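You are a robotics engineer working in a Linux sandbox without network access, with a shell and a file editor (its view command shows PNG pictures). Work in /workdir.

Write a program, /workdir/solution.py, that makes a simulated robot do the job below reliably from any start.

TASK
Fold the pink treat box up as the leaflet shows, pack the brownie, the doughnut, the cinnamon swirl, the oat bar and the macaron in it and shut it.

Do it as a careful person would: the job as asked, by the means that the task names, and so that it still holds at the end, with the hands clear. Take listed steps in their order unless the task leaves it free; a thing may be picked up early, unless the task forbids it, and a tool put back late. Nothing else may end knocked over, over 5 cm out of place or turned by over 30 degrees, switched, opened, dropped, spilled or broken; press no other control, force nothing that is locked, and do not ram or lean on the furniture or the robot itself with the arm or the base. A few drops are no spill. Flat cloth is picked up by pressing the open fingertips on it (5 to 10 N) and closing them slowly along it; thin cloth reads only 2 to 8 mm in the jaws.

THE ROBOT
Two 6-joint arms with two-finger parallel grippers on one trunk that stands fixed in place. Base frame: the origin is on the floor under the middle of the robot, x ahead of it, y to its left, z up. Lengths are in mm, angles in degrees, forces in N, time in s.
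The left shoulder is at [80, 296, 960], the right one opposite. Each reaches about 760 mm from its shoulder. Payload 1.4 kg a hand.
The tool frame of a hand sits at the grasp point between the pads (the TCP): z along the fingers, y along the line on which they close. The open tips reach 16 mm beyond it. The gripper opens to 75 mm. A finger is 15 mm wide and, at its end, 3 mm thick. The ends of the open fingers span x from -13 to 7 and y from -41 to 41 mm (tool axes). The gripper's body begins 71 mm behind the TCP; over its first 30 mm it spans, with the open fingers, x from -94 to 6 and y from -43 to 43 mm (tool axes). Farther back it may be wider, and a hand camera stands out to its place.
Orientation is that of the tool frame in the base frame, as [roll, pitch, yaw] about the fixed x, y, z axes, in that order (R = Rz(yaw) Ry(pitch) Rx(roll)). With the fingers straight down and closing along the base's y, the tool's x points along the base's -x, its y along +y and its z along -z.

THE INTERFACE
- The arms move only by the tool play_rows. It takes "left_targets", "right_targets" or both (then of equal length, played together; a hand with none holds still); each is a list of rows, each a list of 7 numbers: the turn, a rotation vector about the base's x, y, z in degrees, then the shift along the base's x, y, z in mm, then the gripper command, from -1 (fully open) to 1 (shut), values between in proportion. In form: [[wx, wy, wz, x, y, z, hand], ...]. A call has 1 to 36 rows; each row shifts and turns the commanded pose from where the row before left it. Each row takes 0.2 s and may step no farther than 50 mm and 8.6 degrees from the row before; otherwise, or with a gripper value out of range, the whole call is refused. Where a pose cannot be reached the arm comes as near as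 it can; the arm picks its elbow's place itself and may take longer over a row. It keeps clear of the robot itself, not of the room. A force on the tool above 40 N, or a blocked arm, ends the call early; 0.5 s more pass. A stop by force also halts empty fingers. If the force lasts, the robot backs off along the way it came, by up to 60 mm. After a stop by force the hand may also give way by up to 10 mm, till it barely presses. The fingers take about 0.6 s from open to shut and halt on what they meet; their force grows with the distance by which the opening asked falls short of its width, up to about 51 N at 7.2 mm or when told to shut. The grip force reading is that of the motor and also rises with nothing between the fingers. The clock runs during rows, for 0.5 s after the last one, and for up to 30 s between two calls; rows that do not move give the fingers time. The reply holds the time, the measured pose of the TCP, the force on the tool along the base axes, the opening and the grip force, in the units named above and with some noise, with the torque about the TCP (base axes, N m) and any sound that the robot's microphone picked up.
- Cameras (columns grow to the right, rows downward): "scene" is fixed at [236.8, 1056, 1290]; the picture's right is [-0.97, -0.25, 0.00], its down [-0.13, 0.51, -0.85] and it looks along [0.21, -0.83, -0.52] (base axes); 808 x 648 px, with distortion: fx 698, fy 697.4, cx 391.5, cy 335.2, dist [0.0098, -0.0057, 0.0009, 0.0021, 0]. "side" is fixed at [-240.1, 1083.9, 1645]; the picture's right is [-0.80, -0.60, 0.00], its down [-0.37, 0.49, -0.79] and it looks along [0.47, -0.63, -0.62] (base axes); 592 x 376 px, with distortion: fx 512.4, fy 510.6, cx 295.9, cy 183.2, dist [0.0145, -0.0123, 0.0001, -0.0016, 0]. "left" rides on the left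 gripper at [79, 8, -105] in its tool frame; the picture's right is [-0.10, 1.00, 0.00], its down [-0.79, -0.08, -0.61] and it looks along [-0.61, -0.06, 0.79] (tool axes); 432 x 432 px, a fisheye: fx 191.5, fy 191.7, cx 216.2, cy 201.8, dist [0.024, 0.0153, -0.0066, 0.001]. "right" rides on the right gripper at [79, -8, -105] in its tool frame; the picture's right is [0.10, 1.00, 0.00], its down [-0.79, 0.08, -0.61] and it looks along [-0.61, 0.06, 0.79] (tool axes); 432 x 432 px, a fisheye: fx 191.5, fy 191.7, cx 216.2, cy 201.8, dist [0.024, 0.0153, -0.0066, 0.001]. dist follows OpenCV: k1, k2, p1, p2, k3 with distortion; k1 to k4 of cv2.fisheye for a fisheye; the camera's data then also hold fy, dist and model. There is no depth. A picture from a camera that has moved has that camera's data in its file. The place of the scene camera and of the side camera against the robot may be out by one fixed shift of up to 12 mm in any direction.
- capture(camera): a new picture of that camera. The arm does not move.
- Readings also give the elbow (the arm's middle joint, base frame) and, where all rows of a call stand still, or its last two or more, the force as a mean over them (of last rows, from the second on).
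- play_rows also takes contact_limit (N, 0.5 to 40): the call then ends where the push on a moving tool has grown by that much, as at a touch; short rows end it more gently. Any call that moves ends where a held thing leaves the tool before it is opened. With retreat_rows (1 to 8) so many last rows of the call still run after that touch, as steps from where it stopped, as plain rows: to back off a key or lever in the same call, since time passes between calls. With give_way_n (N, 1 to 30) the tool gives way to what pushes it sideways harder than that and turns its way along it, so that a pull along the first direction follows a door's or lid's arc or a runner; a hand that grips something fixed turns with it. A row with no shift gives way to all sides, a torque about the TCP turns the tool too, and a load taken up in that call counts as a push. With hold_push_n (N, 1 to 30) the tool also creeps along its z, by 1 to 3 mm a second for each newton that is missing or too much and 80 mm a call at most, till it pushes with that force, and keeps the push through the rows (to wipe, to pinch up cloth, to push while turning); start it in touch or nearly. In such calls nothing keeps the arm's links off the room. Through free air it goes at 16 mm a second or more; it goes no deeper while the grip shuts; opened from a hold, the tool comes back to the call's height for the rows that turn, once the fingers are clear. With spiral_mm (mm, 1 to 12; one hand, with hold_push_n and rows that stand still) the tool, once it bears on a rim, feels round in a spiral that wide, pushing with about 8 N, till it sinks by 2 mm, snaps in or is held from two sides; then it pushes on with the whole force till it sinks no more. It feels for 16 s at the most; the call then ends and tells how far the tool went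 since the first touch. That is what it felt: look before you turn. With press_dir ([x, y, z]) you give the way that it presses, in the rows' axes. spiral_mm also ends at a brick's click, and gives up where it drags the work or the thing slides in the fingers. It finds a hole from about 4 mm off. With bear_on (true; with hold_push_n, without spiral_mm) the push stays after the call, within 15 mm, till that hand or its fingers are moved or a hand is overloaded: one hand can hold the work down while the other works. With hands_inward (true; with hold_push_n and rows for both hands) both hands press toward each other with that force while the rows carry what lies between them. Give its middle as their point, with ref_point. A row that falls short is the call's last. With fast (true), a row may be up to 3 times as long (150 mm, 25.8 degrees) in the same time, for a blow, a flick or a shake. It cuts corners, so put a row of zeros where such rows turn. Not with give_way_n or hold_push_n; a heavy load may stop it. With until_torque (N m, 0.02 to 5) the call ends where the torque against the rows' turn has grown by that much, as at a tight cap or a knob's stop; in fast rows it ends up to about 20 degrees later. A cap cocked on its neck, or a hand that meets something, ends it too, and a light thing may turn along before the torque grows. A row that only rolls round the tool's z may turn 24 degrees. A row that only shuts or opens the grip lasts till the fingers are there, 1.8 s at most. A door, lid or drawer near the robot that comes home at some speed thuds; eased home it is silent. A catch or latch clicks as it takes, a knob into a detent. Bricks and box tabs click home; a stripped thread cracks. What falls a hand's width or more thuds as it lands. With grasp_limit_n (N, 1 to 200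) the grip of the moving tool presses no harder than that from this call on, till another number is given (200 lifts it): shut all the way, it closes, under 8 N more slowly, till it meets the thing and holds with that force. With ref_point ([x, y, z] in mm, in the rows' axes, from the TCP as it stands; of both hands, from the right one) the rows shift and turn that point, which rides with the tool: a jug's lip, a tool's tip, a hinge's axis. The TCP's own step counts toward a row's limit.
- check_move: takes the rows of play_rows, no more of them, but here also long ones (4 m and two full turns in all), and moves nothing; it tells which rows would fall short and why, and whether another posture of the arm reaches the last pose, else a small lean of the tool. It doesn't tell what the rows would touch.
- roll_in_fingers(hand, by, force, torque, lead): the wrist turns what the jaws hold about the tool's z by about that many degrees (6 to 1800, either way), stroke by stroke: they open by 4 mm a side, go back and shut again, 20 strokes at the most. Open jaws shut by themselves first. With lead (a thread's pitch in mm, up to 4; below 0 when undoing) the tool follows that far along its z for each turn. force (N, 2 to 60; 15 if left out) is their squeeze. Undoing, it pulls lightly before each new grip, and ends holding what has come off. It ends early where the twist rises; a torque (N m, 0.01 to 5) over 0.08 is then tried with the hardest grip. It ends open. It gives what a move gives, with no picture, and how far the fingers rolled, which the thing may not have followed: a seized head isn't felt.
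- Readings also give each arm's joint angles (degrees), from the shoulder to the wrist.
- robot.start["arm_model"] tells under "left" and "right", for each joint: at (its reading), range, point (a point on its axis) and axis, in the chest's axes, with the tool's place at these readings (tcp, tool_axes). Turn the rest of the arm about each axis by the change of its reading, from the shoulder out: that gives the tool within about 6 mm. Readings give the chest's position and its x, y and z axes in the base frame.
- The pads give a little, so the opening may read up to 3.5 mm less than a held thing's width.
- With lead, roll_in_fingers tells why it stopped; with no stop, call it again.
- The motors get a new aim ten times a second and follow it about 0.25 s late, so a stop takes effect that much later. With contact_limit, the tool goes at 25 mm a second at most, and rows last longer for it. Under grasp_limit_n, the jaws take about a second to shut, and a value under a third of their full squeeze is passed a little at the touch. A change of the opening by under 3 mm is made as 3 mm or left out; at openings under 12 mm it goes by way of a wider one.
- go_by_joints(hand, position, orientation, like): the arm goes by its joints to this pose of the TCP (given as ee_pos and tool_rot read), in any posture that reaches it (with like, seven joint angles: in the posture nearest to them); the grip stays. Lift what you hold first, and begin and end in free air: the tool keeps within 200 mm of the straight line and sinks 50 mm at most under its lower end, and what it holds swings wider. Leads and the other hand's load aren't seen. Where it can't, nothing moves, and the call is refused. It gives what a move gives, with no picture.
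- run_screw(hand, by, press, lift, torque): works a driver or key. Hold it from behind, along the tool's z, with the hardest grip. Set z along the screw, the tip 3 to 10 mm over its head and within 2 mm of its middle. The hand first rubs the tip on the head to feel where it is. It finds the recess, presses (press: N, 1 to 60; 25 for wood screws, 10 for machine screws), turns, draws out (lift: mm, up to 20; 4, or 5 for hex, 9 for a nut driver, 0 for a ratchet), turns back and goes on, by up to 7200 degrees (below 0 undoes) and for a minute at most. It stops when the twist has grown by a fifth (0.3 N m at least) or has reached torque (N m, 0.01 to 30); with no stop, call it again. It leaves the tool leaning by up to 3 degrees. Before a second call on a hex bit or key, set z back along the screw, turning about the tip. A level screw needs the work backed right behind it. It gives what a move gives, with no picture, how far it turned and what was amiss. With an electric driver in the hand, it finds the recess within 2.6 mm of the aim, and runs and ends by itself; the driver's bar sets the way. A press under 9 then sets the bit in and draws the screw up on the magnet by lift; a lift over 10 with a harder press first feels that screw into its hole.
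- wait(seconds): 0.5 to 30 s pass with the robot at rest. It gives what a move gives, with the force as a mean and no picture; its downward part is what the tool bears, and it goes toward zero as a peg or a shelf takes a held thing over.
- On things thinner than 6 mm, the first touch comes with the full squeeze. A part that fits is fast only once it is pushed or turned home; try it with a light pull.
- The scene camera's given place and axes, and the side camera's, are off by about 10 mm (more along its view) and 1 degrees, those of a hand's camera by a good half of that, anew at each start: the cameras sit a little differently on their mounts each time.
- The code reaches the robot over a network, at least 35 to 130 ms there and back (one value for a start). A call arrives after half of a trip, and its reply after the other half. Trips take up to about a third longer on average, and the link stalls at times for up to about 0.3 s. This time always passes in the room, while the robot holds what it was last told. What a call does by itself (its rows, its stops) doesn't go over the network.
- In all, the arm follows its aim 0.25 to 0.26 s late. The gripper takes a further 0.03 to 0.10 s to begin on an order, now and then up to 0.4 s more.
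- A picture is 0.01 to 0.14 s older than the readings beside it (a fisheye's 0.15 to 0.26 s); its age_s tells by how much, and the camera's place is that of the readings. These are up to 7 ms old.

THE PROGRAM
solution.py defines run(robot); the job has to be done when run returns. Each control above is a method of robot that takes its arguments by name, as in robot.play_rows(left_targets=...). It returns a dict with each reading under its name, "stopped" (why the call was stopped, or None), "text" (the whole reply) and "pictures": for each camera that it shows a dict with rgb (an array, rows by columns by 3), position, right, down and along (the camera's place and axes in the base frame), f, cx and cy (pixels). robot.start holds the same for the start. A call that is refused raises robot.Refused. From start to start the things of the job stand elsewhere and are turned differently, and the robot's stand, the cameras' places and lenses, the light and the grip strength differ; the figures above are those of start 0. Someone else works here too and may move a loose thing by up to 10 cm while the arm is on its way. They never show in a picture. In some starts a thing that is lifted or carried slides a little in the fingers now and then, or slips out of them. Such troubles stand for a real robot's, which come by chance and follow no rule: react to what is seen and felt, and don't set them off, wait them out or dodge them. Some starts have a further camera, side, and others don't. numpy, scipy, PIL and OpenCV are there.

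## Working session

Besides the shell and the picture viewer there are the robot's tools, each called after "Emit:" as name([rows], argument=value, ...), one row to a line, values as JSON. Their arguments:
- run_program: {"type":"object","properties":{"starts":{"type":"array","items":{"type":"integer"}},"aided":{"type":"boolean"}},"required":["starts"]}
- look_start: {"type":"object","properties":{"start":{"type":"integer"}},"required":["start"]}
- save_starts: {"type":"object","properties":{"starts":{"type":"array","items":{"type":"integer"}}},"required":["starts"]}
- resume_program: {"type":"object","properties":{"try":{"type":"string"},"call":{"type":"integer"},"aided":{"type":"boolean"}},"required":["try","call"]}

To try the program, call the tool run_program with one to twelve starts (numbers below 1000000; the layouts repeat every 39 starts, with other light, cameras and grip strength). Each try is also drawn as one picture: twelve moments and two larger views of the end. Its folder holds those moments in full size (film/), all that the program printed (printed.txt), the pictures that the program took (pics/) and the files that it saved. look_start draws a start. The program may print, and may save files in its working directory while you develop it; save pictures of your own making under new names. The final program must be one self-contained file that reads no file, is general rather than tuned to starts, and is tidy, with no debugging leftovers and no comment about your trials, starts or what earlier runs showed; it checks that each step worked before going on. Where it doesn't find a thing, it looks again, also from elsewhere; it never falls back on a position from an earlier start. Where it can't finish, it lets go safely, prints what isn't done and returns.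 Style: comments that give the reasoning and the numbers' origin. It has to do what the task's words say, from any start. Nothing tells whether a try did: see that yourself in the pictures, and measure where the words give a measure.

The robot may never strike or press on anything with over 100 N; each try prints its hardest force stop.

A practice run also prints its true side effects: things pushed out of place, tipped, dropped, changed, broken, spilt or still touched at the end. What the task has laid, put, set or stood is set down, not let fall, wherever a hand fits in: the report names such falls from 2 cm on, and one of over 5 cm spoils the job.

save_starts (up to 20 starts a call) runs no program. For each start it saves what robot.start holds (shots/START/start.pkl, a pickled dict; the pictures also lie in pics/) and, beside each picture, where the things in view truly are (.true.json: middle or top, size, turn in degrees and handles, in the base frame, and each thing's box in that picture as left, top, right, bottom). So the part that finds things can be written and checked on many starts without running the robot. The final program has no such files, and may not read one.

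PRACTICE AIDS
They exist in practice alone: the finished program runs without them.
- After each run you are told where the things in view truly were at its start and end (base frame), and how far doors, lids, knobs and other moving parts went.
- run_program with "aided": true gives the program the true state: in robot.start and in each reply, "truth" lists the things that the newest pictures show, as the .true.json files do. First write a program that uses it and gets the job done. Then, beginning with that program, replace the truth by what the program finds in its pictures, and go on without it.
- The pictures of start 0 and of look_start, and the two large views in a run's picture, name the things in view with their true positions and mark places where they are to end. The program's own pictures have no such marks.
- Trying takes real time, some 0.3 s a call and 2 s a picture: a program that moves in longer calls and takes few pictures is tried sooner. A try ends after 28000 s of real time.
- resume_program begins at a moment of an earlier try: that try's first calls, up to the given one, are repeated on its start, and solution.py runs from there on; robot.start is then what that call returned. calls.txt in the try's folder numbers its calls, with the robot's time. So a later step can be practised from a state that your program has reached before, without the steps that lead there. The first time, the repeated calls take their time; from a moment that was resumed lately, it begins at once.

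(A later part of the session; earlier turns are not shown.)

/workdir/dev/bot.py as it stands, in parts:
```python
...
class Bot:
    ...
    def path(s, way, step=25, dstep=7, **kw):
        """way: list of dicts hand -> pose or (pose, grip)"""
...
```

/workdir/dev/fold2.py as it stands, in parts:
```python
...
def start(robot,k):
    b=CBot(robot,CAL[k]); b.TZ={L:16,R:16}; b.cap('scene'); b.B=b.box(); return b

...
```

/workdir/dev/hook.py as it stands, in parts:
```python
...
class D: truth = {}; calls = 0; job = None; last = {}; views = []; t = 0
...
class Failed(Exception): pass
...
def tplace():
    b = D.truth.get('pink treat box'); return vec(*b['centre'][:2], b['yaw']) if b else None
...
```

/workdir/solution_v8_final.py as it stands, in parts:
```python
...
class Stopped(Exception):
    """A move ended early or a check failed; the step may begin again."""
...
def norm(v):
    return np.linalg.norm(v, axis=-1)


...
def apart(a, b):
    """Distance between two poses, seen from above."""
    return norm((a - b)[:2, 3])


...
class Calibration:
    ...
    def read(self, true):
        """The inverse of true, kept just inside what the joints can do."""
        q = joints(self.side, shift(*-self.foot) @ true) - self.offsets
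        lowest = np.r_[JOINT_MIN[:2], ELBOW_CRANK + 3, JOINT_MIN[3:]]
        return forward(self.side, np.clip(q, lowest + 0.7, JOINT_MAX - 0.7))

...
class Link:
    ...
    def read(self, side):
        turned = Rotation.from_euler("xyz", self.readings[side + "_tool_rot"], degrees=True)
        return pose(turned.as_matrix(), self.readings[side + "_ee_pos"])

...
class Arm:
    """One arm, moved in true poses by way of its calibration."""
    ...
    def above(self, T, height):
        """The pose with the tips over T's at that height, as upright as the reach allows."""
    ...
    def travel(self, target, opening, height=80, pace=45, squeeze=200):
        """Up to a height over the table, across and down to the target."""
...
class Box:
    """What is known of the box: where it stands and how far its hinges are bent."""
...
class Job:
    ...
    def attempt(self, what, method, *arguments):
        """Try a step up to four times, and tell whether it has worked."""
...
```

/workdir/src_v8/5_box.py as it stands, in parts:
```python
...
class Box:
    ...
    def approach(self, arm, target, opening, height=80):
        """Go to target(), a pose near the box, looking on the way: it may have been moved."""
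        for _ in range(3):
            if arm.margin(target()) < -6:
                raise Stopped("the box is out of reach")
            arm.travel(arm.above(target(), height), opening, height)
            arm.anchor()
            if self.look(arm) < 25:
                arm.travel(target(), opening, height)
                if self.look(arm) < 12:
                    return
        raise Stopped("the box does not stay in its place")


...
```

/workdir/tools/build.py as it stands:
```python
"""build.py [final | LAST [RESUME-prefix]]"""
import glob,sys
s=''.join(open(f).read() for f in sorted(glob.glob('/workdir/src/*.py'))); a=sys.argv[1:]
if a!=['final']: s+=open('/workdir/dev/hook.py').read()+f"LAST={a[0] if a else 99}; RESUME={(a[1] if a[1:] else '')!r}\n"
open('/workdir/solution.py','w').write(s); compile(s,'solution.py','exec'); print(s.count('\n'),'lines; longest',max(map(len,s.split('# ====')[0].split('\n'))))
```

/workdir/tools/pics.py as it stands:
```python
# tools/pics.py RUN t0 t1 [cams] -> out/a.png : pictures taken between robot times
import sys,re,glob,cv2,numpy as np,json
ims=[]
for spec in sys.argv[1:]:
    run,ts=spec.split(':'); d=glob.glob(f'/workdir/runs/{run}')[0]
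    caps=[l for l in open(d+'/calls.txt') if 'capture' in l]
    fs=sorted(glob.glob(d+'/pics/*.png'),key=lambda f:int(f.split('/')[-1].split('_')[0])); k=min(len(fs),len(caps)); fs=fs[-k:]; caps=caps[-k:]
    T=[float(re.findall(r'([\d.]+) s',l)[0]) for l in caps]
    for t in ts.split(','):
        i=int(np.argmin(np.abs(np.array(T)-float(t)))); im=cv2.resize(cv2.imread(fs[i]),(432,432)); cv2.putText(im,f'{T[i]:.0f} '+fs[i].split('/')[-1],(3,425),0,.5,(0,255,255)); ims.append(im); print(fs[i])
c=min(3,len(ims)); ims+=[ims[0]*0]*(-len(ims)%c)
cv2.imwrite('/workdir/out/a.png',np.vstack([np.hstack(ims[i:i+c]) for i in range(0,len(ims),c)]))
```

View /workdir/out/a.png

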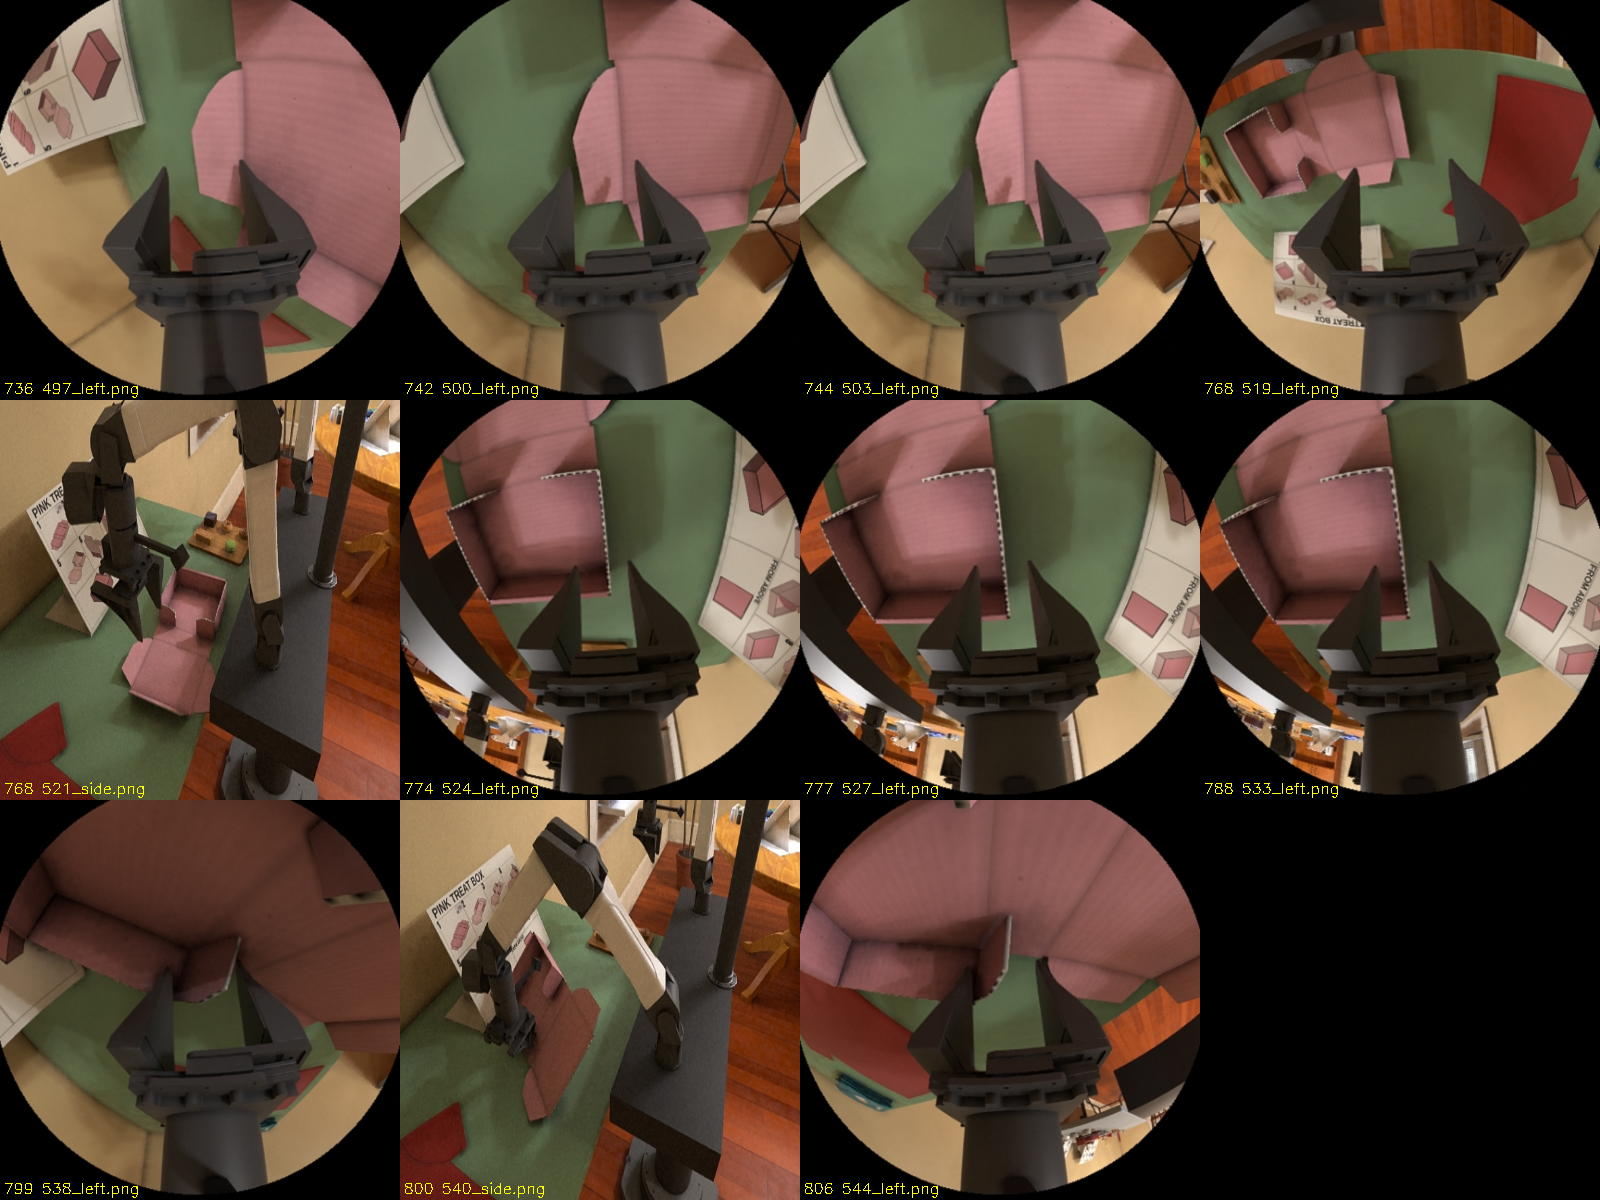

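```bash
cd /workdir
python3 tools/pics.py 124_start249:1137,1165,1179.6,1219,1235,1282; cat dev/hook.py
```

```text
/workdir/runs/124_start249/pics/753_left.png
/workdir/runs/124_start249/pics/770_right.png
/workdir/runs/124_start249/pics/777_right.png
/workdir/runs/124_start249/pics/804_right.png
/workdir/runs/124_start249/pics/813_right.png
/workdir/runs/124_start249/pics/828_right.png


# ======================================================================= DEV ONLY (logging)
import sys, pickle, glob, os, traceback, time
np.set_printoptions(precision=0, suppress=True, linewidth=250)
SH = {n: ''.join(w[0] for w in n.split()).upper() for n in PANELS}; SH.update({'lid': 'LID', 'flap': 'FL'})
TN = {n: 'pink treat box ' + {'flap': 'lid flap', 'left wing': 'left lid wing', 'right wing': 'right lid wing'}.get(n, n) for n in PANELS}
class D: truth = {}; calls = 0; job = None; last = {}; views = []; t = 0
_print = print
class Failed(Exception): pass
def log(*a):
    with open('log.txt', 'a') as f: _print(f'{D.t:.0f}', *a, file=f)
def print(*a): log('PRINT', *a); _print(*a)
def f0(v, n=0): return ','.join(f'{x:.{n}f}' for x in v)
def tplace():
    b = D.truth.get('pink treat box'); return vec(*b['centre'][:2], b['yaw']) if b else None
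def tstate():
    if not D.truth: return ''
    b = D.truth['pink treat box']; s = f"| {f0(tplace())}" + (f" z{b['centre'][2]:.0f}" if b['centre'][2] > 742.5 else '')
    for n in PANELS:
        a = D.truth.get(TN[n], {}).get('now')
        if a is not None and abs(a - D.last.get(n, 0)) >= 2: s += f' {SH[n]}={a:.0f}'; D.last[n] = a
    return s
def caller():
    f = sys._getframe(2)
    while f.f_code.co_name in ('move', 'travel', 'approach', 'check_grip', '_follow', '_look', '<lambda>'): f = f.f_back
    return f'{f.f_code.co_name}+{f.f_lineno - f.f_code.co_firstlineno}'
_call = Link.call
def call(self, control, **kw):
    D.calls += 1; r = _call(self, control, **kw); D.t = r.get('time', D.t)
    D.truth.update({t['name']: t for t in r.get('truth') or []})
    for k, v in r.items():
        if not (k.startswith(('left_', 'right_', 'chest', 'stop')) or 'joints allow' in k or k in ('text', 'time', 'truth', 'pictures', 'arm_model', 'taken')): log('  !', k, ':', str(v)[:200])
    return r
Link.call = call
_fol = Arm.follow
def _follow(self, way, *a, **kw):
    try: _fol(self, way, *a, **kw)
    finally:
        B = D.job.box.pose if D.job.box else np.eye(4); tr = sys._getframe(1).f_code.co_name == 'travel'
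        m = min(self.margin(T) for T, _ in way)
        log(('  t ' if tr else '  m ') + self.side[0], caller(), f'p{f0(apply(inv(B) @ self.now, TIP))} e{f0(B[:3, :3].T @ apply(self.now - way[-1][0], TIP))} F{f0(B[:3, :3].T @ self.reading("ft_force"))} g{self.gap:.1f}/{self.reading("gripper_force"):.0f}' + (f' m{m:.0f}' if m < 1 else ''), tstate())
Arm.follow = _follow
_tr = View.track
def track(self, box, angles, ranges, *a):
    r = _tr(self, box, angles, ranges, *a); D.fit = (r[2], self.agreement(r[0], r[1]), r[0][2, 3] - TABLE)
    D.views.append(dict(t=D.t, png=cv2.imencode('.png', self.data['rgb'])[1], data={k: v for k, v in self.data.items() if k != 'rgb'}, pose=self.pose, box=box, angles=dict(angles), ranges=ranges, result=(r[0], dict(r[1]), r[2]), truth=dict(D.truth)))
    return r
View.track = track
_lk = Box.look
def _look(self, arm):
    d = -1; ranges = self.ranges
    try: d = _lk(self, arm); return d
    finally:
        log('  look', arm.side[0], caller(), f'#{len(D.views) - 1} d{d:.0f} n{D.fit[0]} a{D.fit[1]:.2f} z{D.fit[2]:.1f}', 'err ' + f0(self.place - tplace(), 1) if D.truth else f0(self.place),
            *[f"{SH[n]}={self.angles[n]:.0f}" + (f"({D.truth[TN[n]]['now']:.0f})" if TN[n] in D.truth else '') for n in ranges or {}])
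Box.look = _look
def terr(t):
    g = D.truth.get(t.name)
    if t.pose is None: return t.name[0] + '-'
    return t.name[0] + (f0(t.pose[:3, 3] - g['centre'] + (0, 0, t.height / 2)) + (f"/{(yaw_of(t.pose) - g['yaw'] + t.symmetry / 2) % t.symmetry - t.symmetry / 2:.0f}" if len(t.half) > 1 else '') if g else f0(t.pose[:3, 3]))
_fit = Sight.fit; D.q = {}
def fit_(self, t, *a): r = _fit(self, t, *a); D.q[t.name] = r[1]; return r
Sight.fit = fit_
_up = Packer.update
def update_(self, sight, treats, *a):
    r = _up(self, sight, treats, *a); log('  treats', f'c{D.calls}', *[f'{terr(t)}({"+" if t in r else "?"}{D.q[t.name]:.2f})' for t in treats]); return r
Packer.update = update_
DROPS = []
D.sights = []
_si = Sight.__init__
def si_(self, arm, ignored=()):
    _si(self, arm, ignored); P = D.job.packer
    D.sights.append(dict(t=D.t, png=cv2.imencode('.png', self.view.data['rgb'])[1], data={k: v for k, v in self.view.data.items() if k != 'rgb'}, pose=self.view.pose, now=arm.now, gap=arm.gap, ignored=[(t.name, t.pose) for t in ignored], board=P.board, box=P.box.pose, truth=dict(D.truth)))
Sight.__init__ = si_
_sv = Packer.survey
def sv_(self):
    _sv(self); g = D.truth.get('serving board'); log('  board', f0(place_of(self.board)), f0([*g['centre'][:2], g['yaw']]) if g else '')
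    if D.t > TMAX: raise Failed('time')
Packer.survey = sv_
TMAX = 1e9
_put = Packer.put
def put_(self, treat, arm, grip, goal):
    if treat.name in DROPS and self.in_box(apply(self.box.pose, goal[:3, 3])):
        DROPS.remove(treat.name); arm.travel(shift(6, -8, 70) @ self.box.pose @ self.release(treat, arm, grip, goal)[1], 0, 92, pace=25, squeeze=GENTLE)
        arm.move(arm.target, OPEN, rows=4); raise Stopped('TEST drop')
    return _put(self, treat, arm, grip, goal)
Packer.put = put_
def inbox():
    if not D.truth: return ''
    B = inv(planar(*tplace(), TABLE))
    return ' '.join(f"{n[0]}({f0(apply(B, D.truth[n]['centre']))}/{D.truth[n]['yaw'] - tplace()[2]:.0f})" for n in TREATS if n in D.truth and abs(apply(B, D.truth[n]['centre'])[1]) < 85)
def run(robot):
    job = D.job = Job(robot); first = 0; D.t = robot.start['time']
    D.truth.update({t['name']: t for t in robot.start.get('truth') or []})
    key = lambda r: np.r_[r['left_ee_pos'], r['right_ee_pos'], r['time'] / 20]
    if D.t > 1:
        S = min((pickle.load(open(f, 'rb')) for f in glob.glob(f'/workdir/runs/{RESUME}*/state*.pkl')), key=lambda S: norm(S['key'] - key(robot.start)))
        first, D.calls, D.truth = S['i'], S['calls'], {**S['truth'], **D.truth} if D.truth else {}; job.box = Box(job.link, None); job.room = Room.__new__(Room); job.room.__dict__ = S['room']; job.box.__dict__.update(S['box'])
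        for a in (job.left, job.right): x, job.link.commands[a.side], a.opening = S[a.side]; job.link.adrift = set(); a.calibration = Calibration(a.side, x)
        job.__dict__.update(S.get('extra', {}))
        if S.get('packer'):
            def mkt(d): t = Treat(d['name']); t.pose = d['pose']; return t
            P = job.packer = Packer(job.box, job.room, job.left, job.right); P.board = S['packer'][0]; P.waiting, P.packed = ([mkt(d) for d in l] for l in S['packer'][1:]); P.packed = {t: inv(job.box.pose) @ t.pose for t in P.packed}; job.link.food = True
    try:
        for i, step in list(enumerate(job.steps()))[first:LAST]:
            if i:
                job.link.wait(0.5); job.packer and job.packer.others(None)
                pickle.dump(dict(i=i, calls=D.calls, truth=D.truth, key=key(job.link.readings), room=job.room.__dict__, box={k: v for k, v in job.box.__dict__.items() if k != 'link'},
                    extra={k: v for k, v in job.__dict__.items() if k not in ('link', 'left', 'right', 'box', 'room', 'packer')},
                    packer=job.packer and (job.packer.board, [t.__dict__ for t in job.packer.waiting], [t.__dict__ for t in job.packer.packed]),
                    **{a.side: (np.r_[a.calibration.offsets, a.calibration.foot, a.calibration.camera_error], job.link.commands[a.side], a.opening) for a in (job.left, job.right)}), open(f'state{i}.pkl', 'wb'))
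            log(f'== {i} {step[0]} (call {D.calls})')
            if not job.attempt(*step): raise Failed(step[0])
            log('DONE', step[0], *[f"{SH[n]}={D.truth[TN[n]]['now']:.0f}" for n in PANELS if TN[n] in D.truth and abs(D.truth[TN[n]]['now']) > 2], f0(job.box.place), inbox())
        log('FINISHED')
    except Exception as e:
        print('FAIL', traceback.format_exc() if not isinstance(e, Failed) else e)
    pickle.dump(D.views, open('views.pkl', 'wb')); pickle.dump(D.sights, open('sights.pkl', 'wb'))
```

View /workdir/out/a.png

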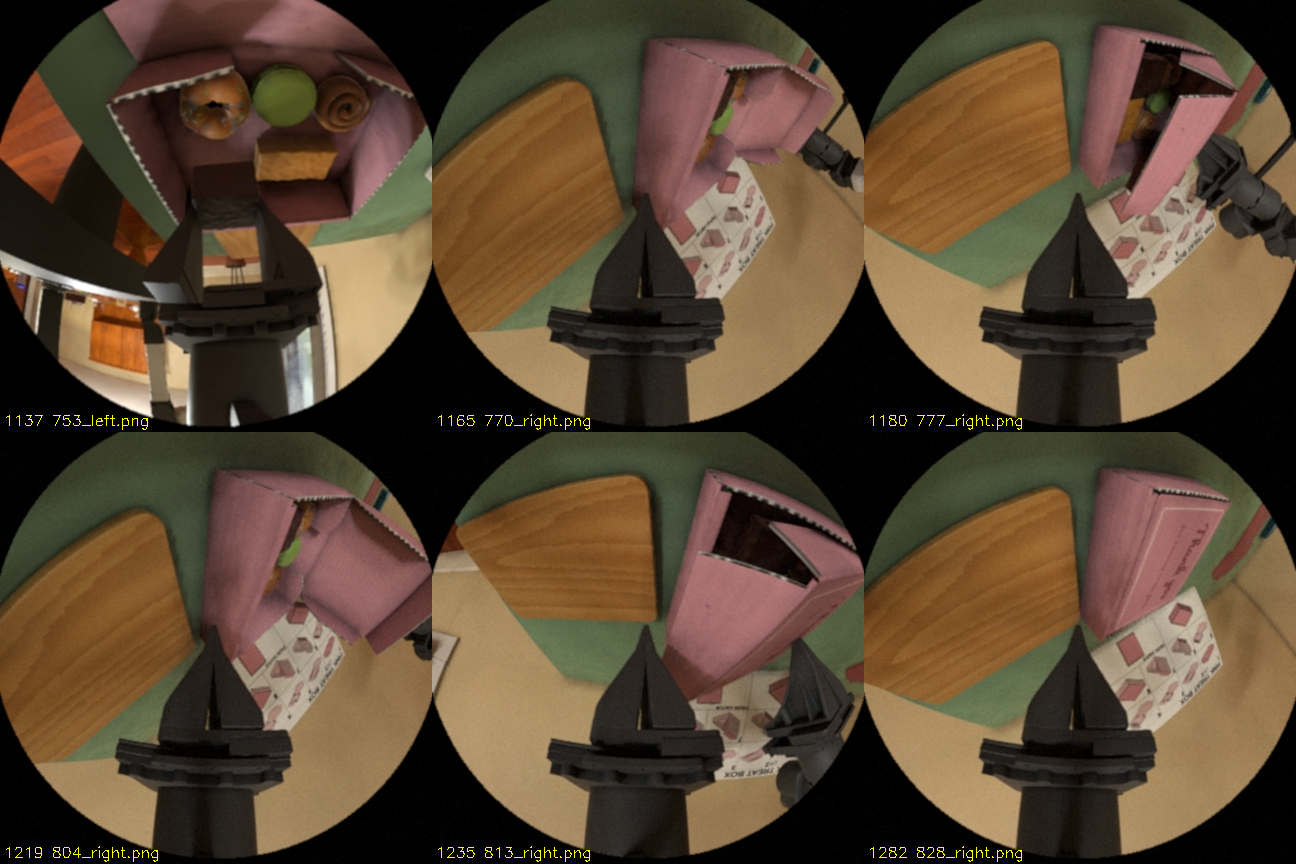

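```bash
cd /workdir && python3 - <<'E'
p='src/5_box.py'; s=open(p).read()
old='''                raise Stopped("the box is out of reach")
            arm.travel(arm.above(target(), height), opening, height)
'''
new='''                raise Stopped("the box is out of reach")
            if apart(arm.now, target()) > 70:       # a longer way may cross the 57 mm high walls
                height = max(height, 80)
            arm.travel(arm.above(target(), height), opening, height)
'''
assert old in s; open(p,'w').write(s.replace(old,new))
p='dev/hook.py'; s=open(p).read()
if 'INJECT' not in s:
    s=s.replace("def run(robot):\n    job = D.job", '''INJECT = os.path.exists('/workdir/dev/inject')
D.fault = None; D.events = 0
def event(kind):
    if D.fault and D.fault[0] == kind:
        D.events += 1
        if D.events == D.fault[1]:
            D.fault = None; f = sys._getframe(2)
            while f.f_code.co_name in ('approach', '<lambda>'): f = f.f_back
            raise Stopped(f'TEST {kind} {f.f_code.co_name}+{f.f_lineno - f.f_code.co_firstlineno}')
_cg = Arm.check_grip
def check_grip(self, *a): _cg(self, *a); event('grip')
Arm.check_grip = check_grip
_lk2 = Box.look
def look(self, arm): d = _lk2(self, arm); event('look'); return d
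Box.look = look
def run(robot):
    job = D.job''')
    s=s.replace("'_look', '<lambda>')","'_look', 'look', '<lambda>')")
    s=s.replace("            if not job.attempt(*step): raise Failed(step[0])", '''            rng = np.random.default_rng([i, int(abs(robot.start['left_ee_pos'][0]) * 10), int(abs(robot.start['right_ee_pos'][1]) * 10)]); D.events = 0; D.fault = None
            if INJECT and not D.spare and i not in (0, 2) and not 15 <= i < 20 and rng.random() < 0.6:
                D.fault = ('grip', rng.integers(1, 4)) if rng.random() < 0.5 and i not in (4, 9, 20) else ('look', rng.integers(2, 12 if i in (1, 3, 11, 12, 13) else 7))
            if not job.attempt(*step): raise Failed(step[0])''')
    s=s.replace("    key = lambda r:", "    D.spare = bool(D.truth) and norm(tplace()[:2] - (364, 143)) < 3\n    key = lambda r:")
    open(p,'w').write(s)
E
touch dev/inject; python3 tools/build.py 99 && python3 -c "import solution"
```

```text
2265 lines; longest 103
```

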